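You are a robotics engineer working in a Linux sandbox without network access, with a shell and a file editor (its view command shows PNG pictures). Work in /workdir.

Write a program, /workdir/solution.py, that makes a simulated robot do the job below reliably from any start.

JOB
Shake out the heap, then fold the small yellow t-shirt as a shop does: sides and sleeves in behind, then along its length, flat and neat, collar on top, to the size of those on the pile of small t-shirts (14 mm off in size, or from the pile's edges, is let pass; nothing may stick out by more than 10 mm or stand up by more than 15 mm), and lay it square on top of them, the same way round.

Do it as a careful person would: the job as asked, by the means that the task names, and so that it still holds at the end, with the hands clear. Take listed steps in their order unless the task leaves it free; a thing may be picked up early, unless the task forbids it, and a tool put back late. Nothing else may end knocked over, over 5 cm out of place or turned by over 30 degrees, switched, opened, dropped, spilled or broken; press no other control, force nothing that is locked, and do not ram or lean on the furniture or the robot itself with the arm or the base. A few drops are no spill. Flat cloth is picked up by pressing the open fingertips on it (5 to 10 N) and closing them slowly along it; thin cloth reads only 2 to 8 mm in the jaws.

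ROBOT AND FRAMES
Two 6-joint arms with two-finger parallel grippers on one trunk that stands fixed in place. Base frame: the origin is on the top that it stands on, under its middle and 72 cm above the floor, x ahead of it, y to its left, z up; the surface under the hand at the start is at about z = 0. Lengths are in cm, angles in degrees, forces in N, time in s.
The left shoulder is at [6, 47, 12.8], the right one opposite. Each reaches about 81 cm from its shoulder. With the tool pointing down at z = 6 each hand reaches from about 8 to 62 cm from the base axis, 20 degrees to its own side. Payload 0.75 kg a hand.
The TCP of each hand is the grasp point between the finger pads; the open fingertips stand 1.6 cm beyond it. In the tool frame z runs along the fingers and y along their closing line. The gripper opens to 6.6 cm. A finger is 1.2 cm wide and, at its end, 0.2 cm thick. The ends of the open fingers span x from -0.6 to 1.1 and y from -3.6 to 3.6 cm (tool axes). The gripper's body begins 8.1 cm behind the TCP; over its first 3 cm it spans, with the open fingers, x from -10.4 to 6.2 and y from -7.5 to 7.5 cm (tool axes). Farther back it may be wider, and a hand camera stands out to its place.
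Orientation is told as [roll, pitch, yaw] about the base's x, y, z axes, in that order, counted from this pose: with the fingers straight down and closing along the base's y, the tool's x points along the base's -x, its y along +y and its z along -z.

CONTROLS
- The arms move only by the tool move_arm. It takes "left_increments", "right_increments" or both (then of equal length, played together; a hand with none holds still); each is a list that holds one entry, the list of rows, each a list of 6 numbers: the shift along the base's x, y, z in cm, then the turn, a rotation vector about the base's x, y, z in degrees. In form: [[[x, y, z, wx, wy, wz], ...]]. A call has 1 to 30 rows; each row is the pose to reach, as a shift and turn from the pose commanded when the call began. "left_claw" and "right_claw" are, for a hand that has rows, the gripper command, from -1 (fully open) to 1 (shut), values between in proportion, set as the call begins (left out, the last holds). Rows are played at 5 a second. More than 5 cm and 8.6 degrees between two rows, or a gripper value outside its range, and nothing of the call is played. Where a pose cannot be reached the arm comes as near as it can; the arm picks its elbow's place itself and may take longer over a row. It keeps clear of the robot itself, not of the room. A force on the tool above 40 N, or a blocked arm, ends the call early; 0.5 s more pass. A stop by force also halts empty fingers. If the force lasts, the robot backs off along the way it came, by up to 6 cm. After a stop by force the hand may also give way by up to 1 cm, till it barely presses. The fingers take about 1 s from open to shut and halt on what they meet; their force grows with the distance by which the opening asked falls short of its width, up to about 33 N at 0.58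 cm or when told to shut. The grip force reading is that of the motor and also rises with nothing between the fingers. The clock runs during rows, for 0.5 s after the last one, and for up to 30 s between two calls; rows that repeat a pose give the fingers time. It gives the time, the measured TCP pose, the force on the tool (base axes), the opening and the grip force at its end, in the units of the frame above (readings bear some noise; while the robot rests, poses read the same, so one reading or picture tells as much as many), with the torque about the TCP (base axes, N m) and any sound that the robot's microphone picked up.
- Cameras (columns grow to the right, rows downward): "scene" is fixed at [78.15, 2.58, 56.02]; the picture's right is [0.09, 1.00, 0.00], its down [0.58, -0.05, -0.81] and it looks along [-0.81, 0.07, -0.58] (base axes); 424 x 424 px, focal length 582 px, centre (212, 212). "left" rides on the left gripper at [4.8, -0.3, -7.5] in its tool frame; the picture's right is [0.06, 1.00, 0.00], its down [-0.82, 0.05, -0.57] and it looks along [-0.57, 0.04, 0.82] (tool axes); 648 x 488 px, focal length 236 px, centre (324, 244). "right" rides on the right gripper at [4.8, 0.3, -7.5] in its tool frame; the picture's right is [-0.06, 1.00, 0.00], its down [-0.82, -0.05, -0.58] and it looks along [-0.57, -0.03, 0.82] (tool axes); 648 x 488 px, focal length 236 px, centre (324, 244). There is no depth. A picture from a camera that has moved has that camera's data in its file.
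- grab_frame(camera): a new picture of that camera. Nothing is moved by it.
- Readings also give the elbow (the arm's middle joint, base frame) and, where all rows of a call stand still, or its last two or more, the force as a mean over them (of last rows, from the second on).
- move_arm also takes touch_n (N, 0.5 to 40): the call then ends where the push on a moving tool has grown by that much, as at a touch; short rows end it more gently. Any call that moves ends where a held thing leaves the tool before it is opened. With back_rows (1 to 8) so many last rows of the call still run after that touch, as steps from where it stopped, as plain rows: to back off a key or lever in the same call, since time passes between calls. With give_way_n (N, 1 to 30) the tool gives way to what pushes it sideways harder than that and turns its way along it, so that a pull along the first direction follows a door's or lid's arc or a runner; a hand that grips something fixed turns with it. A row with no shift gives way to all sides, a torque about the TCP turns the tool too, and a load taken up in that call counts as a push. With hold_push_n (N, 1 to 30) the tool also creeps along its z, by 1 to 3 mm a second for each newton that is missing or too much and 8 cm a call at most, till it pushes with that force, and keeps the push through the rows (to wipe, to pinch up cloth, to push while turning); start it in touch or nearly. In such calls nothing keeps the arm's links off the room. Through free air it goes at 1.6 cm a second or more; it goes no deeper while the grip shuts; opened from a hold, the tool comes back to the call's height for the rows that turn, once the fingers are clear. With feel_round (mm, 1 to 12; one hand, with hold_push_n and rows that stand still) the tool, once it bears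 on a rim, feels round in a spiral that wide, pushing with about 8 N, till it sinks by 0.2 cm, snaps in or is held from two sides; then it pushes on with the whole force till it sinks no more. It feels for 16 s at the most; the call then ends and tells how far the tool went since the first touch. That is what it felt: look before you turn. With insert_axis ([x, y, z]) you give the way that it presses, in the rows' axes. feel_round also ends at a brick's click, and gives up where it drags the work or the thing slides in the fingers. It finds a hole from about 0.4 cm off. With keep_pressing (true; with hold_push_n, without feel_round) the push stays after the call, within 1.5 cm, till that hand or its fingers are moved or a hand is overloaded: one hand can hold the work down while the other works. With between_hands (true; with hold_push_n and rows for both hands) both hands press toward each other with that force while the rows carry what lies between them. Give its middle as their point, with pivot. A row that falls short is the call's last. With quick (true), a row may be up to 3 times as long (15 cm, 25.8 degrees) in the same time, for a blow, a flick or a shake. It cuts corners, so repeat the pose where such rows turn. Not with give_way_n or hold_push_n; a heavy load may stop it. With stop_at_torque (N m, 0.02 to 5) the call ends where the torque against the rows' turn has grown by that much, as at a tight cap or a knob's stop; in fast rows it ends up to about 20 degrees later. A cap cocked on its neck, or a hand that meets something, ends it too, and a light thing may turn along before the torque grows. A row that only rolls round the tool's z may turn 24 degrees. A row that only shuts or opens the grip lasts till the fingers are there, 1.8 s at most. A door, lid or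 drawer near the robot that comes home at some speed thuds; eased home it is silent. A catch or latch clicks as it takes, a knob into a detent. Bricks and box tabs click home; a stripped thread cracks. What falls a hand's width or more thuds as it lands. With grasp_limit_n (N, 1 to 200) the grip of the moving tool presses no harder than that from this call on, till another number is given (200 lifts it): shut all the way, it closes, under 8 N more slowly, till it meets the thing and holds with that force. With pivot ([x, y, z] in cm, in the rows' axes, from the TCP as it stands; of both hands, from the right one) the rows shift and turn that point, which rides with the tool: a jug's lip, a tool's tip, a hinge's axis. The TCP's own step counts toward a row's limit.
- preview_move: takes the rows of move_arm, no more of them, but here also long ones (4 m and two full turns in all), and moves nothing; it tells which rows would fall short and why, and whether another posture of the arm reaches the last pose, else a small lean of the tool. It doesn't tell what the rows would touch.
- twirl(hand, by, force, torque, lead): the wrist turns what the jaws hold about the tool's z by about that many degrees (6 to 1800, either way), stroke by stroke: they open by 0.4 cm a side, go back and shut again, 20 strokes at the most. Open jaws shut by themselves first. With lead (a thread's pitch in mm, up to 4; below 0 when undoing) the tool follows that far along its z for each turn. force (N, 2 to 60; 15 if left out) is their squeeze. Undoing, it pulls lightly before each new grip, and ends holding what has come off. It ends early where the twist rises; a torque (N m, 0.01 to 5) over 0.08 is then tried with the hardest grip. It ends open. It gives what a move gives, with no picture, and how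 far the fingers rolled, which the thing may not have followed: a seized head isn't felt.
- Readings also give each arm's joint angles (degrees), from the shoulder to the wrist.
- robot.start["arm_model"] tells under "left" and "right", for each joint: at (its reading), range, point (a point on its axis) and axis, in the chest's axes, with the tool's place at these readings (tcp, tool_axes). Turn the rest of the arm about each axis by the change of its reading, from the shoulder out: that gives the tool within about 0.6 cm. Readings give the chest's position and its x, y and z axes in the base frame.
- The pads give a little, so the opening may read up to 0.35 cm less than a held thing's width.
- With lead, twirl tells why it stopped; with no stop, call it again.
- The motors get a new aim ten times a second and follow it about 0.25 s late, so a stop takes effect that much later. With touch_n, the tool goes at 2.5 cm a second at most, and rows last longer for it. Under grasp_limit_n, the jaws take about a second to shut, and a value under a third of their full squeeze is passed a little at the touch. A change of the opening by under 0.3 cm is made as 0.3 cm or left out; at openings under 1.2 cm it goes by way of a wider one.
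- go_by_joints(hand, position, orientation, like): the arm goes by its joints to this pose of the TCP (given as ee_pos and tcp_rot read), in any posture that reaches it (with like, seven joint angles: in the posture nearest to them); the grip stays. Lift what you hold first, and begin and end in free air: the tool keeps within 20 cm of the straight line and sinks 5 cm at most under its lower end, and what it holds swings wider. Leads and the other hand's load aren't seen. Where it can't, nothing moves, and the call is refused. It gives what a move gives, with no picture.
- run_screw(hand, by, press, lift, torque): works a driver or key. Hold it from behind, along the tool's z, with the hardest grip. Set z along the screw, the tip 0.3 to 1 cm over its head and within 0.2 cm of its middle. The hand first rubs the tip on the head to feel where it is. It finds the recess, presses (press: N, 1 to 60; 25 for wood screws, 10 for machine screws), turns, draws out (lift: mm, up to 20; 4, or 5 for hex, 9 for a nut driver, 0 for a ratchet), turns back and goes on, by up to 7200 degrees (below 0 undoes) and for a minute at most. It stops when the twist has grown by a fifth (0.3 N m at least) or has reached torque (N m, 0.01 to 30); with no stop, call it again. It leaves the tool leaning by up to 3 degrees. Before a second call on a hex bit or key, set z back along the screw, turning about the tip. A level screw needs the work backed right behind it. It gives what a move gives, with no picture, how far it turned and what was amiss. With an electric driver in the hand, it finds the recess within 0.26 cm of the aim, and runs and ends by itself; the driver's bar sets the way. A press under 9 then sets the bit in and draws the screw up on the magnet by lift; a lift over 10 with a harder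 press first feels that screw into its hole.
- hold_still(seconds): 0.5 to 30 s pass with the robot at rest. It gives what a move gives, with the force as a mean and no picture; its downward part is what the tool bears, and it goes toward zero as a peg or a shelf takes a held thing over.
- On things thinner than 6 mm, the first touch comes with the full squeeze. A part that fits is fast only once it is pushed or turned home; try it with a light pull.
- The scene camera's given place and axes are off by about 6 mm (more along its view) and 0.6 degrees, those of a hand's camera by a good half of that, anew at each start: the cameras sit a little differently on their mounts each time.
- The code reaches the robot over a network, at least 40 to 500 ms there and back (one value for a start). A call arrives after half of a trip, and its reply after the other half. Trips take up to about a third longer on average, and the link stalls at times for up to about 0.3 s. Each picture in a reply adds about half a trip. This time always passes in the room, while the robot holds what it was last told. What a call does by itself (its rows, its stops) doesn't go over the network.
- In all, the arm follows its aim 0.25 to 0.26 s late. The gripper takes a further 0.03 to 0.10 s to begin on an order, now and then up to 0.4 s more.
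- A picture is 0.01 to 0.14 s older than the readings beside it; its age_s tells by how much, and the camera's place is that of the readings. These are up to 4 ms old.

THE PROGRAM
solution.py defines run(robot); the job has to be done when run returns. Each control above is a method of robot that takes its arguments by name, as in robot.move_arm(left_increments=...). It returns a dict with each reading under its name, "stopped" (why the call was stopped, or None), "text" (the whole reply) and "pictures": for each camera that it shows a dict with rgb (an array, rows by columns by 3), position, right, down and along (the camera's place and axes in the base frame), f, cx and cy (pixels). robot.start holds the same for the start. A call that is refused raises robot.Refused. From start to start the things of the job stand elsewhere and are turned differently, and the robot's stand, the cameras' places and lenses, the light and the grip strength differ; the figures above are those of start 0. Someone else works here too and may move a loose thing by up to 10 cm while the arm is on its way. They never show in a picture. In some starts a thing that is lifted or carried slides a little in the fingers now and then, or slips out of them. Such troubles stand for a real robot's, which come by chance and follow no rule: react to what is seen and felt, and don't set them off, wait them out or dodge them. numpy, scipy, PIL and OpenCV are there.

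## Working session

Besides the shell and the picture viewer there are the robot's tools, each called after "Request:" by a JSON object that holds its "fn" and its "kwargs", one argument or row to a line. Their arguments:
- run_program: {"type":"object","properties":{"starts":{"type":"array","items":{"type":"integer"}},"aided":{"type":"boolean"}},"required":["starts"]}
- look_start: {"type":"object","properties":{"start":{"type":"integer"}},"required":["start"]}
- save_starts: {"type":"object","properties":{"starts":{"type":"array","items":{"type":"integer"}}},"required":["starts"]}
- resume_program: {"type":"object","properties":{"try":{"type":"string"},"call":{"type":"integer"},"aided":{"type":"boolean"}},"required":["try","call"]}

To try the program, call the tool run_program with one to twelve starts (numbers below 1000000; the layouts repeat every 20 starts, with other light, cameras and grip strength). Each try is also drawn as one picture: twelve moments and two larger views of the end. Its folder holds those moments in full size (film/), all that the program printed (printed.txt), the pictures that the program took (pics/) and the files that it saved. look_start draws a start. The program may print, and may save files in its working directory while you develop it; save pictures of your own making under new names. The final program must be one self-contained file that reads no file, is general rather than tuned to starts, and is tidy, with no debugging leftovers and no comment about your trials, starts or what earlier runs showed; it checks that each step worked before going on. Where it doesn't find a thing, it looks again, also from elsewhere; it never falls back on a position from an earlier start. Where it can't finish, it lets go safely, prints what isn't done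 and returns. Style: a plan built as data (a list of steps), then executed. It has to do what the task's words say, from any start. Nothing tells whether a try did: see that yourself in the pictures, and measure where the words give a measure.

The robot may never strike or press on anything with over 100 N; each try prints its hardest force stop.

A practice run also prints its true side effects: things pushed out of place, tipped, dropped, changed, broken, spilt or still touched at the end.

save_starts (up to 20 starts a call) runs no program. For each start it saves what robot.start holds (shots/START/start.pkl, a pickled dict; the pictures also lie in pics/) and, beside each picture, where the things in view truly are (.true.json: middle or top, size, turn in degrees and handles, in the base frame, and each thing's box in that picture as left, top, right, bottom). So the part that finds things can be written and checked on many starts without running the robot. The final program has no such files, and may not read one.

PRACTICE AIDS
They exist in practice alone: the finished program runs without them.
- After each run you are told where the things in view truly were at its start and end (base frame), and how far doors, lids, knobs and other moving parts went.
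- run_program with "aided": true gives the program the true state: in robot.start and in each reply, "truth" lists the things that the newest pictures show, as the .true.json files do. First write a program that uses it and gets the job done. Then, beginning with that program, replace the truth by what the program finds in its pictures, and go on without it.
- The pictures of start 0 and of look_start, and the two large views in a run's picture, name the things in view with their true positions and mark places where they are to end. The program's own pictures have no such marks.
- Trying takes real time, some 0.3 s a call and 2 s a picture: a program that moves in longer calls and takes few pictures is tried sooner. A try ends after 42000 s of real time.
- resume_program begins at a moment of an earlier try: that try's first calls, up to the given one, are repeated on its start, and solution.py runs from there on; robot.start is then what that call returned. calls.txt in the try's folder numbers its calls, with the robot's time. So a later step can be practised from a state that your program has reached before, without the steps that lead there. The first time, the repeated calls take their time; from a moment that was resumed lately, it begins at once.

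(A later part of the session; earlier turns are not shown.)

```bash
cd /workdir; cat src/i_job.py
```

```text
# ---------------------------------------------------------------- the job

# Places (x, y, z, yaw, lean) of the left and the right hand from which the cameras' errors are found.
LOOKOUTS = [((22, 14, 21, 0, 0), (30, -35, 21, 0, 0)), ((38, 14, 16, -90, 0), (34, -30, 28, 90, 0)),
            ((36, 14, 26, -50, 28), (32, -16, 18, 60, 0))]
# Slants and bearings for close looks at the pile: from over its middle, and from over each of its corners.
SIGHTS = ((8, 90), (25, 45), (25, 135), (25, 225), (25, 315))
MOST_SHAKES, MOST_LAYINGS, MOST_SETBACKS = 30, 3, 16


class Job(Hands):
    """The steps of the job. Each one ends by looking whether it has worked."""

    def __init__(self, robot):
        super().__init__(robot)
        self.scene = self.cloth = self.frame = self.pile = self.home = self.hem = self.stacked = None
        self.folded, self.spent = [], []
        self.shakes = self.hem_shakes = self.layings = 0

    def take(self, *arguments, **options):
        self.cloth = None
        super().take(*arguments, **options)

    def look_over(self):
        views = [self.look(camera, picture) for camera, picture in self.robot.start["pictures"].items()
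                 if self.state is self.robot.start or camera == "scene"]
        self.scene = next(view for view in views if view.camera == "scene")
        stations = [{hand: Pose(np.array(tip, float), attitude(yaw, lean, outward(hand, tip)))
                     for hand, (*tip, yaw, lean) in zip(HANDS, places)} for places in LOOKOUTS]
        for station in stations + [PARK]:
            self.move(station, step=10, rest=1)
            views += [self.look(hand) for hand in HANDS]
        self.errors, support = fit_camera_errors(views)
        self.robot.say("cal", support, {k: np.round(v, 3).tolist() for k, v in self.errors.items()})  # DEV
        self.take_stock(*HANDS)
        if min(support.values()) < 100:
            raise Setback("the cameras do not agree")
        self.cloth = Cloth([view for view in views if view.camera in HANDS])
        self.pile = next(filter(None, map(pile_in, views)), None)
        self.find_pile()

    # ------------------------------------------------------------ shaking out

    def shake_out(self):
        """Hangs the shirt by two ends, then by its hem, until it lies flat and face up with its collar away."""
        self.folded, self.hem_shakes = [], 0
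        while True:
            cloth = self.cloth = self.cloth or self.survey()
            if cloth.patch.area < 60:
                self.look_over()
                raise Setback("the shirt is not in sight")
            match = best_match(cloth.patch)
            flat = match.filled > 0.8 and all(match.near(place, side, 4.5) > 0.25
                                              for place in (NECK, HEM_CORNER) for side in (1, -1))
            face_up = flowers_face_up(cloth, match.frame) if flat else None
            self.robot.say("state", round(match.score, 2), round(match.filled, 2), flat, face_up, round(match.frame.up))  # DEV
            placed = abs(wrap(match.frame.up - FOLDING_PLACE.up)) < 15 and norm(match.frame.origin - FOLDING_PLACE.origin) < 8
            if face_up and placed and not hem_rolled(cloth.patch, match.frame):
                self.frame, self.hem = match.frame, None
                return
            self.shakes += 1
            if self.shakes > MOST_SHAKES:
                raise Setback("the shirt will not lie flat")
            ends = [end for end in cloth.loose_ends() if self.pile.beyond(end.point) > 3.5]
            hems = self.likely_hems(cloth, ends, match, face_up) if len(ends) > 1 and self.hem_shakes < 3 else []
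            if not any(self.hang_by_hem(cloth, *hem) for hem in hems):
                self.hem, self.hem_shakes = None, 0
                if not self.shake_by_ends(cloth, ends):
                    self.draw_in(cloth)

    def likely_hems(self, cloth, ends, match, face_up):
        """Pairs of corners that may be the hem's, and whether the first of them is known to be the left hand's."""
        matched = {hand: match.frame.point(HEM_CORNER, SIDE[hand] * (-1 if face_up is False else 1)) for hand in HANDS}
        for places, known in filter(None, [face_up is not None and (matched, True), self.hem,
                                           match.score > 0.36 and (matched, False)]):
            corners = [min(ends, key=lambda end: norm(end.point - places[hand]) - 3 * end.worth) for hand in HANDS]
            if all(norm(corner.point - places[hand]) < 4 for hand, corner in zip(HANDS, corners)):
                yield corners, known
        corners = max(itertools.combinations(ends, 2), key=lambda pair: cloth.hem_likeness(*pair))
        if cloth.hem_likeness(*corners) > 0.25:
            yield corners, False

    def hang_by_hem(self, cloth, corners, known):
        """Lays the shirt out from its hem; if that would leave it face down, lays it sideways to change hands."""
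        grips = [corner_grip(corner) for corner in corners]

        def route(shares):
            hang = Hang(shares, HEM_DROP, HEM_SPAN)
            crossed = abs(wrap(azimuth(grips[0].point - grips[1].point) - 90)) > 125
            if not known or (shares["left"] is grips[0]) != crossed:
                return hang.lift() + hang.lay(SIDEWAYS if known and crossed else INWARD)

        try:
            hold = choose_hold(grips, route)
        except Setback:
            return False
        hang, right_way = Hang(hold.grips, HEM_DROP, HEM_SPAN), hold.grips["left"] is grips[0] if known else None
        shows = [] if known else showing_places(hang, hold.stances, self.scene)[:5:4]
        self.take(cloth, hold)
        self.hem, self.hem_shakes = None, self.hem_shakes + 1
        self.carry(hang.lift(*shows[0]) if shows else hang.lift(), step=7)
        for middle, line in shows:
            if right_way is None:
                self.carry([hang.held(middle, HEM_DROP + 5, line)], rest=2)
                right_way = front_faces_away(self.look("scene"), *(self.pose(hand).tip for hand in HANDS))
                self.robot.say("facing", right_way, middle, line)  # DEV
        lay = hang.lay(SIDEWAYS if right_way is False else INWARD)
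        self.carry(lay[:-1], step=6)
        self.let_go(lay[-1])
        self.hem = ({OTHER[hand] if right_way is False else hand: at(pose.tip) for hand, pose in lay[-1].items()},
                    right_way is not None)
        self.robot.say("did", "swap" if right_way is False else "hem")  # DEV
        return True

    def shake_by_ends(self, cloth, ends):
        """Shakes the shirt by two clear corners that lie far apart, at best by one that hung low the time before."""
        def promise(pair):
            fresh = any(all(norm(end.point - point) > 12 for point in self.spent) for end in pair)
            return norm(pair[0].point - pair[1].point) * np.prod([min(end.worth, 0.45) for end in pair]) * (0.6 + fresh)

        def route(shares):
            return Hang(shares, END_DROP).lift() + Hang(shares, END_DROP, WIDEST_SPAN).lay(AWAY)

        pairs = [pair for pair in itertools.combinations(ends, 2) if norm(pair[0].point - pair[1].point) > 12]
        for pair in sorted(pairs, key=promise, reverse=True)[:6]:
            with contextlib.suppress(Setback):
                hold = choose_hold([corner_grip(end) for end in pair], route)
                break
        else:
            return False
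        hang = Hang(hold.grips, END_DROP)
        self.take(cloth, hold, flat=False)
        self.carry(hang.lift(), step=8)
        self.draw_taut(hang)
        self.play({hand: [self.aim[hand].shifted(-6 * UP)] * 2 + [self.aim[hand]] * 2 for hand in HANDS}, quick=True)
        self.check_hold()
        lay = hang.lay(AWAY)
        self.carry(lay[:-1], step=6)
        self.let_go(lay[-1])
        self.spent = [at(pose.tip) for pose in lay[-1].values()]
        self.robot.say("did (ends)", round(hang.span, 1))  # DEV
        return True

    def draw_taut(self, hang):
        """Parts the hands until the cloth holds them back."""
        self.take_stock(*HANDS)
        while hang.span < WIDEST_SPAN:
            hang.span = min(max(hang.span + 5, 25), WIDEST_SPAN)
            self.carry(hang.lift()[-1:])
            reached = norm(self.pose("left").tip - self.pose("right").tip)
            self.robot.say("stretch", round(hang.span, 1), round(reached, 1))  # DEV
            if hang.span - reached > 1.8:
                hang.span = reached - 1
                return

    def draw_in(self, cloth):
        """Picks the shirt up with one hand, wherever it can be pinched, and draws it out in the middle of the table."""
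        cloth = Cloth(cloth.views, 3.0)
        spots = MAP[cloth.patch.depth > 2]
        beyond = self.pile.beyond(spots)

        def route(shares):
            return [{hand: wish(tip) for hand in shares} for tip in
                    (at(grip.point, 25), at(MIDDLE - (6, 0, 0), 40), at(MIDDLE + (10, 0, 0), 5), at(MIDDLE + (14, 0, 0), 1))]

        for k in np.random.default_rng(self.shakes).permutation(np.flatnonzero(abs(beyond - 1) > 4))[:20]:
            grip = Grip(spots[k], 0, 90, 4.5)
            with contextlib.suppress(Setback):
                hold = choose_hold([grip], route)
                break
        else:
            raise Setback("no hand can get at the shirt")
        floor = PILE_HEIGHT if beyond[k] < 0 else 0.0
        self.take(Cloth(cloth.views, floor + 2), hold, floor, flat=False)
        self.carry(route(hold.grips), step=6)
        self.let_go()
        self.robot.say("did draw")  # DEV

    # ------------------------------------------------------------ folding

    def check_folds(self):
        """Finds the shirt anew, and whether it lies flat with the folded sides tucked in."""
        if self.cloth is None:
            self.cloth = self.survey(0.7 if self.folded else 0.3)
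            if self.cloth.patch.area < 380:
                raise Spoilt("the shirt is bunched up")
            across, down = PATTERN.T
            limits = [side * (crease(side, down) + 0.7 if side in self.folded else CUFF_TOP[0]) for side in (-1, 1)]
            match = Match(self.cloth.patch, self.frame, np.c_[np.clip(across, *limits), down])
            self.frame = match.frame
            across, down = self.frame.place(self.cloth.patch.outline).T
            self.robot.say("edges", np.round(self.frame.origin, 1), round(self.frame.up), round(match.filled, 2), round(match.score, 2), np.round([extent(self.cloth.patch, self.frame, 0, d, 3.5) for d in (4, 11, 17, 25, 31)], 1).T.tolist(), self.robot.shirt and self.robot.shirt["top_z"])  # DEV
            if match.filled < 0.8 or any((side * across - crease(side, down)).max() > 3.5 for side in self.folded):
                raise Spoilt("the shirt does not lie flat with its sides in")
        return self.cloth

    def fold_side(self, side):
        cloth, frame = self.check_folds(), self.frame
        goal = Frame(frame.point((1.5, 0), side), frame.up) if self.folded else FOLDING_PLACE

        def route(grips):
            return side_route(grips, frame, goal, side)

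        hold = choose_hold(side_grips(cloth.patch, frame, side), route)
        stations = route(hold.grips)
        self.take(cloth, hold)
        self.carry(stations[:4], step=3.5)
        self.level_hands()
        self.carry(stations[4:-1], step=2.5)
        self.let_go(stations[-1], 2.2)
        self.robot.say("folded", side)  # DEV
        self.frame, self.folded = goal, self.folded + [side]
        self.check_folds()

    def level_hands(self):
        """Count the next move from the heights that the hands have got to, and keep the pull between them."""
        for hand in HANDS:
            rise = (self.pose(hand).tip - self.aim[hand].tip)[2] * UP
            self.command[hand], self.aim[hand] = self.command[hand].shifted(rise), self.aim[hand].shifted(rise)

    def fold_onto_pile(self):
        cloth, frame = self.check_folds(), self.frame
        top, bottom = extent(cloth.patch, frame, 1, 0, 5.5)
        down = (top + bottom - HEM_MIDDLE[1]) / 2 + UPPER_HALF
        right, left = extent(cloth.patch, frame, 0, down)
        fold = Frame(frame.point(((left + right) / 2, down)), frame.up)

        grips = [Grip(frame.point((across, down)), frame.up, 0, LIFT_GAP, keeps_lean=True)
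                 for across in (left - LIFT_INSET, right + LIFT_INSET)]
        span = left - right - 2 * LIFT_INSET - 1
        self.take(cloth, choose_hold(grips, lambda shares: shares["left"] is grips[0] and length_route(span, fold, self.pile)))
        span = norm(self.taken_at["left"].tip - self.taken_at["right"].tip) + LIFT_STRETCH
        self.robot.say("pinched", [self.gap(h) for h in HANDS], self.stances, round(span, 1))  # DEV
        self.take_stock(*HANDS)
        self.carry(length_route(span, fold, self.pile)[:3], step=3.5, rest=1)
        self.look("scene")  # DEV
        for seen in filter(None, (pile_in(self.look(hand)) for hand in HANDS)):
            if norm(seen.centre - self.pile.centre) > 2.5:
                self.pile = seen._replace(up=self.pile.up + wrap(2 * (seen.up - self.pile.up)) / 2)
                self.carry(length_route(span, fold, self.pile)[2:3], step=3.5, rest=1)
        stations = length_route(span, fold, self.pile)
        for leg in stations[3:4], stations[4:-2], stations[-2:-1]:
            self.take_stock(*HANDS)
            self.carry(leg, step=3.3)
            self.robot.say("laid", [(np.round(self.pose(h).tip - self.aim[h].tip, 1).tolist(), self.gap(h)) for h in HANDS])  # DEV
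        self.let_go(stations[-1], 2.8)
        self.robot.say("folded length", round(top, 1), round(bottom, 1), round(left - right, 1))  # DEV
        self.layings += 1
        if not self.stack_in([self.look(hand) for hand in HANDS]):
            raise Spoilt("the shirt is not on the pile")

    def pat_flat(self):
        self.park()
        first, *stations = pat_route(self.pile)
        self.go(*way(self.aim, first), step=10, rest=1, gaps={"right": 3.0})
        self.take_stock("right")
        self.go(*stations, step=3.1)
        if (amiss := self.measure_stack()) and self.layings < MOST_LAYINGS:
            raise Spoilt(amiss)

    # ------------------------------------------------------------ the pile

    def stack_in(self, views):
        """The yellow shirt on the pile."""
        cloth = Cloth(views, STACK_HEIGHT, self.pile.beyond(MAP) < 10)
        return cloth if cloth.sights[0].area > 150 else None

    def pile_under(self, shirt):
        """The pile has moved as the shirt on it has."""
        was, pile = self.stacked
        return pile._replace(centre=shirt.frame.point(was.frame.place(pile.centre)), up=pile.up + shirt.up - was.up)

    def find_pile(self):
        """Looks at the pile from close by, and round about if it is not where it was."""
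        self.park()
        places = [self.pile.centre] if self.pile else []
        for place, sight in itertools.product(places + [at((32, y)) for y in (-30, -45, -15)], SIGHTS[:2]):
            view = self.look_from(at(place, PILE_HEIGHT), *sight)
            stack = self.stacked and self.stack_in([view])
            pile = self.pile_under(fit_box(stack.patch, self.pile.up)) if stack else pile_in(view)
            if pile:
                self.pile = pile
                self.robot.say("pile", np.round(pile.centre[:2], 1), round(pile.up), [(t["centre"][:2], round(wrap(t["yaw"] + 90))) for k, t in sorted(self.robot.things.items())[::-1] if "folded" in k])  # DEV
                return
        raise Setback("the pile is not in sight")

    def slide_pile(self, pushes):
        self.park()
        for _, push in sorted(pushes, key=lambda option: option[0])[:200]:
            with contextlib.suppress(Setback):
                hand, approach, stations = push_poses(push)
                break
        else:
            raise Setback("no hand can slide the pile")
        self.robot.say("push", hand, np.round(push.goal.centre[:2], 1), round(push.goal.up), "risk", round(push.risk, 2))  # DEV
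        self.go(*approach, stations[0], step=9, rest=1, gaps={hand: FULL_GAP})
        self.take_stock(hand)
        self.pile = push.goal
        self.go(*stations[1:-2], step=2)
        self.go(*stations[-2:])
        self.find_pile()

    def fetch_pile(self):
        self.find_pile()
        self.home = self.home or self.pile
        for _ in range(4):
            if out_of_hand(self.pile) < 0.5:
                self.park()
                return
            self.slide_pile(pushes_into_reach(self.pile, self.check_folds().patch.outline))
        raise Setback("the pile is not within reach of both hands")

    def return_pile(self):
        if self.home is None:
            return
        self.find_pile()
        for _ in range(4):
            if norm(self.pile.centre - self.home.centre) < 2.7 and abs(wrap(self.pile.up - self.home.up)) < 17:
                return
            self.slide_pile(pushes_toward(self.pile, self.home))
        raise Setback("the pile is not back in its place")

    def clear_pile(self):
        """Takes the shirt away if it has come to lie on the pile or against it."""
        self.stacked = None
        for _ in range(3):
            self.cloth = self.survey()
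            if not (self.pile.beyond(self.cloth.patch.outline) < 0.5).any():
                with contextlib.suppress(Setback):
                    return self.find_pile()
            self.draw_in(self.cloth)
        raise Setback("the shirt is still on the pile")

    def measure_stack(self):
        """What is amiss with the shirt on the pile, if anything."""
        self.park()
        stack = self.stack_in([self.look_from(at(self.pile.centre, STACK_HEIGHT), slant, self.pile.up + bearing)
                               for slant, bearing in SIGHTS])
        self.park()
        if not stack:
            raise Spoilt("the shirt is not on the pile")
        self.stacked = fit_box(stack.sights[0], self.pile.up), self.pile
        found = faults(stack, self.pile)
        self.robot.say("box", *faults.note, "top", self.robot.shirt and self.robot.shirt["top_z"], found)  # DEV
        return found and "the folded shirt " + " and ".join(found)

    def report(self):
        amiss = self.measure_stack()
        print(f"Not done: {amiss}" if amiss else "The shirt lies folded on the pile.")


class Step(NamedTuple):
    name: str
    action: object
    arguments: tuple = ()


SLIDE_BACK = Step("slide the pile back to its place", Job.return_pile)
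PLAN = [Step("find the heap and the pile", Job.look_over),
        Step("shake the shirt out and lay it face up", Job.shake_out),
        Step("fold one side and its sleeve in behind", Job.fold_side, (-1,)),
        Step("fold the other side and its sleeve in behind", Job.fold_side, (1,)),
        Step("slide the pile to where both hands reach it", Job.fetch_pile),
        Step("fold the shirt along its length onto the pile", Job.fold_onto_pile),
        Step("pat the shirt flat and neat", Job.pat_flat),
        SLIDE_BACK,
        Step("look the finished pile over", Job.report)]
START_OVER = [Step("take the shirt off the pile", Job.clear_pile), SLIDE_BACK, *PLAN[1:]]


def run(robot):
    job, steps, setbacks = Job(robot), list(PLAN), 0
    while steps:
        try:
            steps[0].action(job, *steps[0].arguments)
            steps.pop(0)
        except (Setback, robot.Refused) as trouble:
            print(f"Could not {steps[0].name}: {trouble}")
            robot.say("setback", steps[0].name[:9], trouble)  # DEV
            job.put_down()
            setbacks += 1
            if isinstance(trouble, Spoilt):
                steps = list(START_OVER)
            if setbacks >= MOST_SETBACKS:
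                print("Not done: " + "; ".join(step.name for step in steps))
                steps = [SLIDE_BACK] if setbacks == MOST_SETBACKS else []
    job.park()
```

```bash
cd /workdir; cat src/f_hands.py src/g_push.py
```

```text
# ---------------------------------------------------------------- taking hold of cloth

# From here the two hands' cameras see the whole work area, and each is out of the other's way.
PARK = {hand: Pose(np.array([27, 4 + 24.5 * SIDE[hand], 40]), attitude(-90 * SIDE[hand], 15)) for hand in HANDS}
MIDDLE = np.array([30.0, 6.0, 0.0])  # Of the part of the table that both hands reach.
CAMERA_PLACE = np.array([-4.8, 0, 9.1])
LEANS = np.array(sorted(((a, b, 0) for a, b in itertools.product(range(-60, 61, 5), repeat=2) if np.hypot(a, b) < 63),
                        key=norm))
LEAN_TURNS = Rotation.from_rotvec(LEANS, degrees=True).as_matrix()
HOVER, PINCH_FORCE, EMPTY_GAP = 4.0, 8.0, 0.11


class Grip(NamedTuple):
    """Where to pinch, the azimuth of the closing line, by how much it may differ, and the opening."""
    point: np.ndarray
    line: float
    play: float = 30
    gap: float = 3.5
    keeps_lean: bool = False  # Pinched cloth turns with the fingers, so a hand that rights itself spreads it.


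def corner_grip(corner):
    return Grip(corner.point + 1.3 * corner.inward, azimuth(corner.inward) + 90, 45)


def wish(tip, spin=0.0, lean=0.0, toward=0.0):
    """A place for the fingertips, with the hand's turn from its stance: the yaw and lean in which it carries."""
    return Pose(tip, attitude(spin, lean, toward))


def strain(hand, stance, wishes):
    """By how many degrees, on average, the hand has to lean away from the wishes to reach them."""
    fits = [in_reach(hand, Pose(tip, LEAN_TURNS @ rot @ attitude(*stance))) for tip, rot in wishes]
    return np.where(fits, norm(LEANS), 180).min(1).mean()


def holds(hand, grip, wishes):
    """The ways in which a hand can make a grip and then follow the wishes, as (cost, stance, pose)."""
    spins = np.array([0] + [azimuth(rot[:, 0]) + outward(hand, grip.point) - outward(hand, tip) for tip, rot in wishes])
    for off, flip in itertools.product(np.arange(-grip.play, grip.play + 1, 15), (-90, 90)):
        yaw = grip.line + off + flip
        roll = abs(wrap(yaw - outward(hand, grip.point)) + spins).max()
        for lean in (0, 10, -10, 20, -20, 30, -28, 40):
            lowest_corner = attitude(yaw, lean) @ [np.interp(lean, [-10, 0, 10, 40], [0.6, 0, -0.6, -1.0]), 0, 0]
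            pose, stance = Pose(at(grip.point) - lowest_corner, attitude(yaw, lean)), (yaw, lean * grip.keeps_lean)
            if roll < 160 and in_reach(hand, pose) and in_reach(hand, pose.shifted(HOVER * UP), 0.5):
                cost = abs(off) / 30 + abs(lean) / 40 + (lean / 30) ** 2 + (roll / 125) ** 4
                yield cost + (strain(hand, stance, wishes) if grip.keeps_lean else 0), stance, pose


def above(pose):
    return pose.shifted(HOVER * UP + 5 * pose.rot[:, 2])


def eased(station, before=None):
    """The same places with the hands leaning just enough for reach and room, and no wrist unwound since before."""
    poses, fits = {**PARK, **station}, dict.fromkeys(HANDS, np.array([0]))
    for hand, (tip, rot) in station.items():
        leaning = Pose(tip, LEAN_TURNS @ rot)
        rolled = wrist_roll(hand, leaning) - wrist_roll(hand, (before or station)[hand])
        fits[hand] = np.flatnonzero(in_reach(hand, leaning) & (abs(rolled) < 170))
    for some in (slice(1), slice(30), slice(0, 150, 3), slice(0, None, 7)):
        pairs = dict(zip(HANDS, np.ix_(*(fits[hand][some] for hand in HANDS))))
        room = room_between({hand: Pose(tip, LEAN_TURNS[pairs[hand]] @ rot) for hand, (tip, rot) in poses.items()})
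        if (room > 1).any():
            cost = np.where(room > 1, sum(norm(LEANS[pairs[hand]]) ** 2 for hand in HANDS), np.inf)
            best = dict(zip(HANDS, np.unravel_index(cost.argmin(), cost.shape)))
            return {hand: Pose(tip, LEAN_TURNS[fits[hand][some][best[hand]]] @ rot) for hand, (tip, rot) in station.items()}
    raise Setback("a place is out of reach")


def passable(start, end):
    longest = max(norm(pose.tip - start[hand].tip) for hand, pose in end.items())
    steps = [{hand: start[hand].toward(pose, part) for hand, pose in end.items()}
             for part in np.linspace(0, 1, 4 + int(longest / 8))]
    return (all(room_between({**PARK, **step}) > 0 and all(in_reach(*item, 0) for item in step.items())
                for step in steps[1:-1])
            and all(abs(np.diff([wrist_roll(hand, step[hand]) for step in steps])).max() < 180 for hand in end))


def midway(hand, start, end):
    """The pose half way, with the wrist rolled the way round that its joint allows."""
    pose = start.toward(end, 0.5)
    roll = (wrist_roll(hand, start) + wrist_roll(hand, end)) / 2
    return Pose(pose.tip, pose.rot @ attitude(roll - wrist_roll(hand, pose)))


def way(start, end, halvings=3):
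    """Stations that lead from start to end."""
    if passable(start, end):
        return [end]
    if not halvings:
        raise Setback("the way is blocked")
    middle = eased({hand: midway(hand, start[hand], pose) for hand, pose in end.items()})
    return way(start, middle, halvings - 1) + way(middle, end, halvings - 1)


def route_poses(start, stances, wishes):
    stations = [start]
    for wished in wishes:
        end = eased({hand: Pose(tip, rot @ attitude(*stances[hand])) for hand, (tip, rot) in wished.items()}, stations[-1])
        stations += way(stations[-1], end)
    return stations[1:]


class Hold(NamedTuple):
    """For each hand its grip, its stance, and the pose in which it pinches."""
    grips: dict
    stances: dict
    poses: dict


def choose_hold(grips, route):
    """Which hand makes which grip, and how, so that the route (a function of {hand: grip}) can be gone after it."""
    options = []
    for order in itertools.permutations(HANDS, len(grips)):
        shares = dict(zip(order, grips))
        if wishes := route(shares):
            for choice in itertools.product(*(holds(hand, grip, [wished[hand] for wished in wishes])
                                              for hand, grip in shares.items())):
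                cost = sum(cost - SIDE[hand] * pose.tip[1] / 20 for hand, (cost, _, pose) in zip(order, choice))
                options.append((cost, shares, choice))
    tried = set()
    for _, shares, choice in sorted(options, key=lambda option: option[0]):
        stances, poses = ({hand: hold[k] for hand, hold in zip(shares, choice)} for k in (1, 2))
        if len(tried) < 40 and tuple(stances.items()) not in tried and room_between({**PARK, **poses}) > 1:
            tried.add(tuple(stances.items()))
            with contextlib.suppress(Setback):
                way(PARK, eased({hand: above(pose) for hand, pose in poses.items()}))
                last = route_poses(poses, stances, route(shares))[-1]
                way(PARK, eased({hand: above(pose) for hand, pose in last.items()}))
                return Hold(shares, stances, poses)
    raise Setback("the hands cannot get at the cloth there")


def viewpoints(target, slant, bearing, distance=30):
    """Poses of the right hand whose camera sees the target past the fingers, from that side; the easiest first."""
    sight = -np.cos(np.radians(slant)) * UP - np.sin(np.radians(slant)) * heading(bearing)
    poses = []
    for yaw in range(0, 360, 15):
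        rot = attitude(yaw, slant, bearing + 180) @ attitude(0, -50)
        poses.append(Pose(target - distance * sight - rot @ CAMERA_PLACE, rot))
    return sorted((pose for pose in poses if in_reach("right", pose, 2)),
                  key=lambda pose: -pose.rot[2, 2] - 0.2 * pose.rot[:, 0] @ heading(outward("right", pose.tip)))


def outline_shift(patch, closer, point):
    """By how much a closer look shows the outline round a point shifted, and how ill it fits even so."""
    apart = norm(patch.outline - at(point))
    near = (apart < apart.min() + 4) & (on_map(shrunk(closer.seen, 3), patch.outline) > 0.5)
    if near.sum() < 6:
        return np.zeros(3), 0.0
    shifts = np.array([(x, y, 0) for x, y in itertools.product(np.arange(-1.5, 1.51, 0.1), repeat=2)])
    misfits = np.minimum(abs(on_map(closer.depth, patch.outline[near] + shifts[:, None])), 1.5).mean(1)
    best = np.argmin(misfits + 0.08 * norm(shifts))
    # A straight piece of outline tells nothing about a shift along it.
    telling, axes = np.linalg.eigh(patch.normals[near].T @ patch.normals[near] / near.sum())
    return axes @ ((telling > 0.12) * (shifts[best] @ axes)), misfits[best]


class Hands(Arms):
    """Pinches cloth, carries it along a route and lets go."""

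    def __init__(self, robot):
        super().__init__(robot)
        self.stances, self.taken_at, self.station = {}, {}, {}

    def park(self):
        stations = [PARK]
        with contextlib.suppress(Setback):
            stations = way(self.aim, PARK)
        if any(norm(self.aim[hand].tip - PARK[hand].tip) > 2 for hand in HANDS):
            self.move(*stations, step=10, rest=1, gaps=dict.fromkeys(HANDS, FULL_GAP))

    def survey(self, z=0.3):
        self.park()
        return Cloth([self.look(hand) for hand in HANDS], z)

    def look_from(self, target, slant, bearing):
        for pose in viewpoints(target, slant, bearing)[:8]:
            with contextlib.suppress(Setback):
                way(PARK, {"right": pose})
                self.go(*way(self.aim, {"right": pose}), step=10, rest=1, gaps={"right": FULL_GAP})
                break
        return self.look("right")

    def take(self, cloth, hold, floor=0.0, flat=True):
        """Makes the grips of a hold after a close look at each, and tries them with a short lift."""
        poses = {hand: pose.shifted(floor * UP) for hand, pose in hold.poses.items()}
        self.go(*way(self.aim, {**PARK, **eased({hand: above(pose) for hand, pose in poses.items()})}),
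                {hand: pose.shifted((HOVER + cloth.z - floor) * UP) for hand, pose in poses.items()},
                step=10, rest=1, gaps={hand: grip.gap for hand, grip in hold.grips.items()})
        self.stances, self.taken_at, self.station = hold.stances, {}, hold.poses
        for hand, grip in hold.grips.items():
            self.take_stock(hand)
            shift, misfit = outline_shift(cloth.patch, Cloth([self.look(hand)], cloth.z).patch, grip.point)
            self.robot.say("aim", hand, np.round(grip.point, 1), np.round(shift, 1), round(misfit, 2))  # DEV
            if misfit > (0.8 if flat else 1.4):
                raise Setback("the shirt is no longer where it was seen")
            if flat and misfit < 0.3:
                poses[hand] = poses[hand].shifted(shift)
        self.go(*({hand: pose.shifted(z * UP) for hand, pose in poses.items()} for z in (0.9, 0.1)), step=3)
        self.play({hand: [self.aim[hand]] * 3 for hand in poses}, dict.fromkeys(poses, 0), hold_push_n=PINCH_FORCE)
        self.check_hold()
        self.taken_at = {hand: self.pose(hand) for hand in poses}
        self.go({hand: self.aim[hand].shifted((SAG + 2.5) * UP) for hand in poses}, step=1.9, rest=1)
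        self.check_hold()

    def go(self, *stations, **options):
        if not self.move(*stations, **options):
            raise Setback(self.state["stopped"] or "a hand did not get to its place")

    def check_hold(self):
        if any(self.gap(hand) < EMPTY_GAP for hand in self.stances):
            raise Setback("the cloth is not in the fingers")

    def carry(self, wishes, **options):
        stations = route_poses(self.station, self.stances, wishes)
        self.station = stations[-1]
        self.go(*stations, **options)
        self.check_hold()

    def let_go(self, brush=None, gap=3.0):
        """Opens the fingers, brushes them along to the wished places to lay the pinched ends down, and draws back."""
        ends = {hand: self.aim[hand] for hand in self.stances}
        clear = {hand: pose.shifted(HOVER * UP) for hand, pose in ends.items()}
        with contextlib.suppress(Setback):
            ends = route_poses(self.station, self.stances, [brush])[-1] if brush else ends
            clear = eased({hand: above(pose) for hand, pose in ends.items()})
        paths = {hand: [self.aim[hand].toward(end, part) for part in (0.1, 0.4, 1)]
                 + [end.toward(clear[hand], part) for part in (0.25, 0.6, 1)] for hand, end in ends.items()}
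        if paths:
            self.play(paths, dict.fromkeys(paths, gap), quick=True)
        self.stances = {}

    def put_down(self):
        """Brings what is still held down: where it was taken if that is near, else drawn out over the free table."""
        holding = [hand for hand in self.stances if hand in self.taken_at and self.gap(hand) > EMPTY_GAP]
        carried = [self.aim[hand].tip - self.taken_at[hand].tip for hand in holding]
        if any(shift[2] > 26 or norm(at(shift)) > 15 for shift in carried):
            drawn = np.mean([SIDE[hand] for hand in holding]) * np.array([0, 9, 0])
            wishes = [{hand: wish(at(self.aim[hand].tip, max(self.aim[hand].tip[2], 24))) for hand in self.stances}]
            wishes += [{hand: wish(MIDDLE + shift + (0, 9 * SIDE[hand], 0)) for hand in self.stances}
                       for shift in ((-6, 0, 38) - drawn, (12, 0, 2) + drawn)]
            with contextlib.suppress(Setback):
                self.move(*route_poses(self.aim, self.stances, wishes))
        elif holding:
            self.move({hand: pose.shifted(UP) for hand, pose in self.taken_at.items()})
        self.let_go()


# ---------------------------------------------------------------- sliding the pile

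PUSH_HEIGHT, TURN_DRAG = 1.3, 27.0


class Push(NamedTuple):
    """Two fingertips slide the pile along an arc: where they meet it, and the azimuth in which they face it."""
    pile: Box
    goal: Box
    touch: np.ndarray
    facing: float
    risk: float

    def at_part(self, part):
        """The place of the touch, and the pile's turn, after so much of the way."""
        spin, chord = wrap(self.goal.up - self.pile.up), self.goal.centre - self.pile.centre
        stretch = part * np.sinc(part * spin / 360) / np.sinc(spin / 360)
        centre = self.pile.centre + stretch * turn((part - 1) * spin / 2 * UP) @ chord
        return centre + turn(part * spin * UP) @ (self.touch - self.pile.centre), part * spin


def plan_push(pile, goal):
    """The push along one arc to the goal. Its risk is under 1 where the fingers neither slip nor lose touch."""
    spin, chord = wrap(goal.up - pile.up), goal.centre - pile.centre
    course = azimuth(chord) - spin / 2
    quarter = round(wrap(course - pile.up) / 90)
    facing = pile.up + 90 * quarter
    depth, breadth = (pile.width, pile.length) if quarter % 2 else (pile.length, pile.width)
    slant = np.radians(wrap(course - facing))
    lever = -TURN_DRAG * np.radians(spin) / max(norm(chord), 0.1) / np.cos(slant) - depth / 2 * np.tan(slant)
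    along = np.clip(lever, 5 - breadth / 2, breadth / 2 - 5)
    risk = max(abs(slant) / 0.4, abs(lever - along) / 1.5, abs(spin) / max(norm(chord), 0.1) / 4)
    return Push(pile, goal, pile.centre - depth / 2 * heading(facing) + along * heading(facing + 90), facing, risk)


def push_poses(push):
    """A hand and its poses: high before the pile, low before it, along the arc, back from it and high again."""
    for lean, hand, flip in itertools.product((22, 15, 8), HANDS[::-1], (0, 180)):
        def pose(part, back, z):
            touch, spin = push.at_part(part)
            facing = push.facing + spin
            return Pose(at(touch - back * heading(facing), z), attitude(facing + flip, lean, facing))

        poses = [pose(0, 3.5, 13), pose(0, 3, 4), pose(0, 2.5, PUSH_HEIGHT),
                 *(pose(part, 0.6, PUSH_HEIGHT) for part in np.linspace(0, 1, 7)), pose(1, 3, 1.5), pose(1, 5, 13)]
        if all(in_reach(hand, p) for p in poses) and all(passable({hand: a}, {hand: b}) for a, b in zip(poses, poses[1:])):
            with contextlib.suppress(Setback):
                way(PARK, {hand: poses[-1]})
                return hand, way(PARK, {hand: poses[0]}), [{hand: p} for p in poses[1:]]
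    raise Setback("no hand can push the pile that way")


def out_of_hand(pile):
    """By how much the pile stands too far for the left hand, or too near to the trunk for the right one."""
    stretch = max(norm(at(pile.frame.point((4.5, down)) - SHOULDER["left"])) for down in (-9, 9.5))
    return max(stretch - 68.3, 2 * (21 - pile.frame.point((-5.8, 9.5))[0]))


def pushes_into_reach(pile, outline):
    """Pushes that bring the pile within reach of both hands and keep it off the outline, with their costs."""
    for x, y, spin in itertools.product(range(22, 40), range(-26, -10), range(-25, 46, 5)):
        goal = pile._replace(centre=at((x, y)), up=pile.up + spin)
        if out_of_hand(goal) < 0 and goal.beyond(outline).min() > 2.5:
            push = plan_push(pile, goal)
            yield (max(push.risk, 0.5) + norm(goal.centre - pile.centre) / 25 + abs(spin) / 100
                   + max(out_of_hand(goal), -3.5) / 3 + max(x - 31, 0) / 15), push


def pushes_toward(pile, home):
    """Pushes that end at or near the pile's own place, or else half way there, with their costs."""
    for part, x, y, spin in itertools.product((1, 0.5), *[(-6, -4, -2, -1, 0, 1, 2, 4, 6)] * 2, range(-24, 25, 6)):
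        push = plan_push(pile, pile._replace(centre=pile.centre + part * (home.centre - pile.centre) + (x, y, 0),
                                             up=pile.up + part * wrap(home.up - pile.up) + spin))
        yield 4 * max(push.risk, 0.7) + np.hypot(x, y) + abs(spin) / 6 - 10 * part, push
```

```bash
cd /workdir; cat src/e_find.py; cat dev/rec.py; cat dev/t28.py; cat dev/t29.py; cat dev/t31.py
```

```text
# ---------------------------------------------------------------- the flowers and the pile

FLOWERS_DOWN, FLOWERS_APART, FLOWERS_ON_PILE = 7.8, 4.35, 0.5
PILE_WIDTH, PILE_LENGTH, PILE_HEIGHT, STACK_HEIGHT = 16.3, 17.8, 4.0, 6.0
MOST_OFF, MOST_OUT, MOST_UP = 1.4, 1.0, 1.5  # What the job lets pass.


def sheet(across, down, pace=CELL):
    """Evenly spaced places between these bounds."""
    return np.stack(np.meshgrid(np.arange(*across, pace), np.arange(*down, pace)), -1)


def flowers(view, ground, grid):
    """The middles of the flowers that a view shows on cloth of one colour, as points of a grid."""
    count, labels, stats, _ = cv2.connectedComponentsWithStats(np.uint8(view.sample(view.petal, grid) > 0.5))
    ground = view.sample(ground, grid)
    blobs = [labels == k for k in range(1, count) if 0.5 < stats[k, cv2.CC_STAT_AREA] * CELL ** 2 < 16]
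    return [grid[blob].mean(0) for blob in blobs if ground[grown(blob, 7) & ~grown(blob, 3)].mean() > 0.6]


def flowers_face_up(cloth, frame):
    return any(sum(norm(frame.place(spot) - (0, FLOWERS_DOWN)) < 7
                   for spot in flowers(view, view.yellow, MAP + cloth.z * UP)) >= 2 for view in cloth.views)


def front_faces_away(view, left, right):
    """Whether a shirt that hangs by its hem from these points has its front away from the robot; None if hidden."""
    along, middle = unit(left - right), (left + right) / 2
    grid = middle + sheet((-12, 12), (14, 46)) @ [along, -UP]
    facing = unit(at(view.place - middle)) @ cross(along, UP)
    found = len(flowers(view, view.yellow, grid))
    if abs(facing) < 0.3 or found == 1:
        return None
    if found:
        return bool(facing > 0)
    yellow, wood = (view.sample(colour, grid[:, 28:-28]).mean(1) for colour in (view.yellow, view.wood))
    collar = np.argmax(wood > 0.6)
    return bool(facing < 0) if collar > 50 and yellow[:collar - 20].min() > 0.8 else None


def pile_in(view):
    """The pile, known by the row of flowers on its white top shirt and by the shade of that shirt's collar."""
    def collar_shade(frame):
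        places = sheet((-6.5, 6.5), (-6.5, -1.5))
        light, ring = view.sample(view.light, frame.point(places)), norm((places - (0, -8)) / (5.2, 5.5))
        shade = np.median(light[ring > 1.05]) - np.median(light[(ring > 0.7) & (ring < 0.95)])
        return shade if view.sample(view.white, frame.point(places)).mean() > 0.9 else 0.03

    spots = flowers(view, view.white, MAP + (PILE_HEIGHT - 0.25) * UP)
    for first, middle, last in itertools.permutations(spots, 3):
        if abs(norm(last - first) - 2 * FLOWERS_APART) < 1.3 and norm((first + last) / 2 - middle) < 0.8:
            row = max((Frame((first + middle + last) / 3, azimuth(last - first) + side) for side in (90, -90)),
                      key=collar_shade)
            return Box(at(row.point((-FLOWERS_ON_PILE, 0))), wrap(row.up), PILE_WIDTH, PILE_LENGTH)
    return None


def surface(views, frame):
    """The heights of the yellow cloth that the first view shows, from how its grain is shifted in the others."""
    places = sheet((-12, 12), (-12, 12), CELL / 2)
    grid = frame.point(places) + STACK_HEIGHT * UP
    lights = [view.sample(view.light, grid) for view in views]
    grains = [np.uint8(np.clip(128 + 1200 * (blur(light, 1) - blur(light, 6)), 0, 255)) for light in lights]
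    slants = [(places - frame.place(view.place)) / (view.place[2] - STACK_HEIGHT) for view in views]
    flow = cv2.DISOpticalFlow_create(cv2.DISOPTICAL_FLOW_PRESET_MEDIUM)
    rises = [CELL / 2 * dot(flow.calc(grains[0], grain, None), parallax) / dot(parallax, parallax)
             for grain, parallax in zip(grains, slants - slants[0]) if norm(parallax).min() > 0.15]
    inside = shrunk(views[0].sample(views[0].yellow, grid) > 0.5, 5)
    return STACK_HEIGHT + (np.median(rises, 0)[inside] if rises and inside.any() else np.zeros(1))


def from_above(cloth):
    """The cloth's patch, each part of it as seen by the camera that is most nearly over that part."""
    weights = [(shrunk(sight.seen, 2) + 1e-6) / (3 + norm(MAP - at(view.place))) ** 4
               for view, sight in zip(cloth.views, cloth.sights)]
    return Patch(np.average([sight.mask for sight in cloth.sights], 0, weights) > 0.5, cloth.patch.seen)


def faults(cloth, pile):
    """What is amiss with the folded shirt on the pile, in words."""
    patch, heights = from_above(cloth), surface(cloth.views, pile.frame)
    body = fit_box(patch, pile.up)
    mid_edges = body.frame.point(np.r_[np.eye(2), -np.eye(2)] * (body.width, body.length) / 2)
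    offs = np.array([(places.max(0), -places.min(0)) for places in map(pile.frame.place, (patch.outline, mid_edges))])
    offs -= pile.width / 2, pile.length / 2
    below_collar = patch.outline[body.frame.place(patch.outline)[:, 1] > -body.length / 2]
    measures = [("is {:.0f} mm off in size", abs(offs.sum(1)).max(), MOST_OFF),
                ("is {:.0f} mm off the pile's edge", abs(offs).max(), MOST_OFF),
                ("sticks out by {:.0f} mm", body.beyond(below_collar).max(), MOST_OUT),
                ("stands up by {:.0f} mm", np.percentile(heights, 99.5) - np.median(heights), MOST_UP)]
    found = [words.format(10 * value) for words, value, most in measures if round(value, 1) > most]
    if not flowers_face_up(cloth, Frame(pile.frame.point((0, -pile.length / 2)), pile.up)):
        found.append("does not show its front")
    faults.note = np.round(offs.transpose(0, 2, 1).reshape(2, 4), 1).tolist(), np.round([m[1] for m in measures], 1), np.round(np.percentile(heights, [50, 99.5]), 1), round(wrap(body.up - pile.up))  # DEV
    return found
"""Development only: wraps the robot and records every call."""
import time, pickle, json, numpy as np, os, traceback
class Rec:
    def __init__(s,robot,limit=600):
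        s.limit=limit
        s._r=robot; s.start=robot.start; s.Refused=robot.Refused; s.t0=time.time(); s.n=0; s.f=open('trace.txt','w'); s.p=open('log.pk','wb'); s.last=robot.start
        s.things={}; s._truth(robot.start); s.dump(dict(what='start',reply=robot.start))
    def dump(s,e): pickle.dump(e,s.p); s.p.flush()
    def _truth(s,r):
        for t in r.get('truth') or []: s.things[t['name']]=t
    @property
    def shirt(s): return s.things.get('small yellow t-shirt')
    def say(s,*a): print('  >>',*a,file=s.f,flush=True); s.dump(dict(what='say',text=' '.join(map(str,a)),n=s.n))
    def __getattr__(s,name):
        def call(**k):
            if time.time()-s.t0>60*(s.limit-12*('hold_push_n' in k)): raise TimeoutError
            r=getattr(s._r,name)(**k); s.n+=1; s._truth(r)
            if 'left_ee_pos' in r: s.last=r
            who='/'.join(f.name for f in traceback.extract_stack()[:-1] if f.name not in('<module>','run','play','move','main','call','<lambda>','_run_code','_run_module_as_main'))
            s.dump(dict(what=name,n=s.n,who=who,args=k,reply=r,last={a:b for a,b in s.last.items() if a!='pictures'}))
            o={a:b for a,b in k.items() if 'incr' not in a}
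            print(f"#{s.n} {who} {o} t={r.get('t')} real={time.time()-s.t0:.0f}",file=s.f)
            if 'left_ee_pos' in r:
                for h in ('left','right'):
                    if h+'_increments' in k: print('     ',h,len(k[h+'_increments'][0]),r[h+'_ee_pos'],r[h+'_tcp_rot'],'F',r[h+'_ft_force'],'gap',r[h+'_finger_gap'],r[h+'_grasp_force'],file=s.f)
                extra=r['text'].split('chest axes')[1].split('\n')[1:]
                if extra or r['stopped']: print('      !!',r['stopped'],extra,file=s.f)
                t=s.shirt
                if t: print('      shirt',t['own_corners'],t['neck'],t['lies_open'],t['top_z'],file=s.f)
            s.f.flush()
            return r
        return call
def start_number():
    import re
    m=re.search(r'start(\d+)',os.getcwd()); return int(m.group(1)) if m else 0
def load(run):
    out=[]
    with open(f'/workdir/runs/{run}/log.pk','rb') as f:
        while True:
            try: out.append(pickle.load(f))
            except EOFError: return out
"""top view of each final laying in the true pile frame"""
from show import *
ims=[];labs=[]; Z=float(sys.argv[2]); K=int(sys.argv[3])
for name,n,who,E,err,said in groups(sys.argv[1]):
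    if 'fold_onto_pile/measure' in who and (len(sys.argv)<5 or name.split('.')[1] in sys.argv[4:]):
        P=pile_of(E[0]); v=view_of(E[min(K,len(E)-1)],err)
        im=crop(v,P.frame,Z,13,15); c=lambda a,d:(int((13-a)*15),int((13+d)*15))
        cv2.rectangle(im,c(8.15,-8.9),c(-8.15,8.9),(255,0,0),1); cv2.rectangle(im,c(9.55,-10.3),c(-9.55,10.3),(0,0,255),1)
        t=E[0]['things']['small yellow t-shirt']
        for k,p in enumerate(t['own_corners']+[t['neck']]):
            a,d=P.frame.place(np.array(p)); cv2.circle(im,c(a,d),4,[(255,0,0),(0,160,0),(0,0,255),(255,0,255),(0,0,0)][k],-1)
        ims.append(im); labs.append(f'{name}#{v.n}')
mont(ims,'/workdir/view/a.jpg',4,390,labs)
"""length lift: calibrated spans, in-plane leans, and the corners' moves"""
from show import *
import glob
for d in sorted(glob.glob('/workdir/runs/'+sys.argv[1]+'_*')):
    run=d.split('/')[-1]; log=load(run)
    try: err=errors_of(log)
    except Exception: continue
    A=Arms.__new__(Arms); A.errors=err; T=None; out=[]; edges=var=''
    for e in log:
        for t in (e.get('reply') or {}).get('truth') or []:
            if 'yellow' in t['name']: T=t
        if e['what']=='say':
            if e['text'].startswith('edges') and not out: edges=e['text'][e['text'].index('[['):]
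            if e['text'].startswith('variant'): var=e['text']
            if e['text'].startswith('aim') and out: out.append('      '+e['text'])
            if e['text'].startswith(('box','setback')) and out: out.append('      '+e['text'][:110]); break
        if e['what']=='move_arm' and 'fold_onto_pile' in e['who'] and ('take' in e['who'] or 'carry' in e['who']):
            A.state=e['reply']; P=[A.pose(h) for h in HANDS]; F=Frame(at((P[0].tip+P[1].tip)/2),azimuth(P[0].tip-P[1].tip)-90)
            lean=[s*np.degrees(np.arcsin(p.rot[:,2]@F.axes[0])) for s,p in zip((1,-1),P)]
            yaw=[wrap(2*(azimuth(p.rot[:,1])-F.up))/2 for p in P]
            pts=np.array(T['own_corners']+[T['neck']])
            out.append('  #%3d span %4.1f z %4.1f dz %4.1f lean %3.0f %3.0f yaw %3.0f %3.0f gap %.2f %.2f | '%(e['n'],norm(P[0].tip-P[1].tip),(P[0].tip[2]+P[1].tip[2])/2,P[0].tip[2]-P[1].tip[2],*lean,*yaw,A.gap('left'),A.gap('right'))+' | '.join('%5.1f %5.1f'%(F.place(p)[0],np.hypot(F.place(p)[1],p[2]-(P[0].tip[2]+P[1].tip[2])/2)) for p in pts))
    if out: print('==',run,var,edges); print('\n'.join(out))
"""pinches: gap/force after closing, after test lift, later; lean"""
from lite import *
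for run in runs(*sys.argv[2:]):
    log,err=lite(run); k=0
    for i,e in enumerate(log):
        if e['what']=='say' and e['text'].startswith('did'): k=0
        if e['what']=='say' and e['text'].startswith('folded'): k+=1
        if 'hold_push_n' in e.get('args',{}) and sys.argv[1] in e['who']:
            seq=[e]
            for f in log[i+1:]:
                if f['what']=='say' and f['text'].split()[0] in('did','folded','setback','timeout'): break
                if f['what']=='move_arm' and 'let_go' not in f['who']: seq.append(f)
            A=arms(e,err); s=''
            for h in HANDS:
                p=A.pose(h)
                s+=' | %s z%.1f ln%3.0f tilt%3.0f Fz%5.1f '%(h[0],p.tip[2],np.degrees(np.arcsin(p.rot[2,0])),np.degrees(np.arcsin(p.rot[2,1])),e['reply'][h+'_ft_force'][2])+' '.join('%.2f/%2.0f'%(f['reply'][h+'_finger_gap'],f['reply'][h+'_grasp_force']) for f in seq[:3]).ljust(23)
            print(run[1:3],run[9:],'#%3d'%e['n'],e['who'].split('/')[-3][:9],k,s,'LOST' if f.get('text','').startswith('setback') else '')
```

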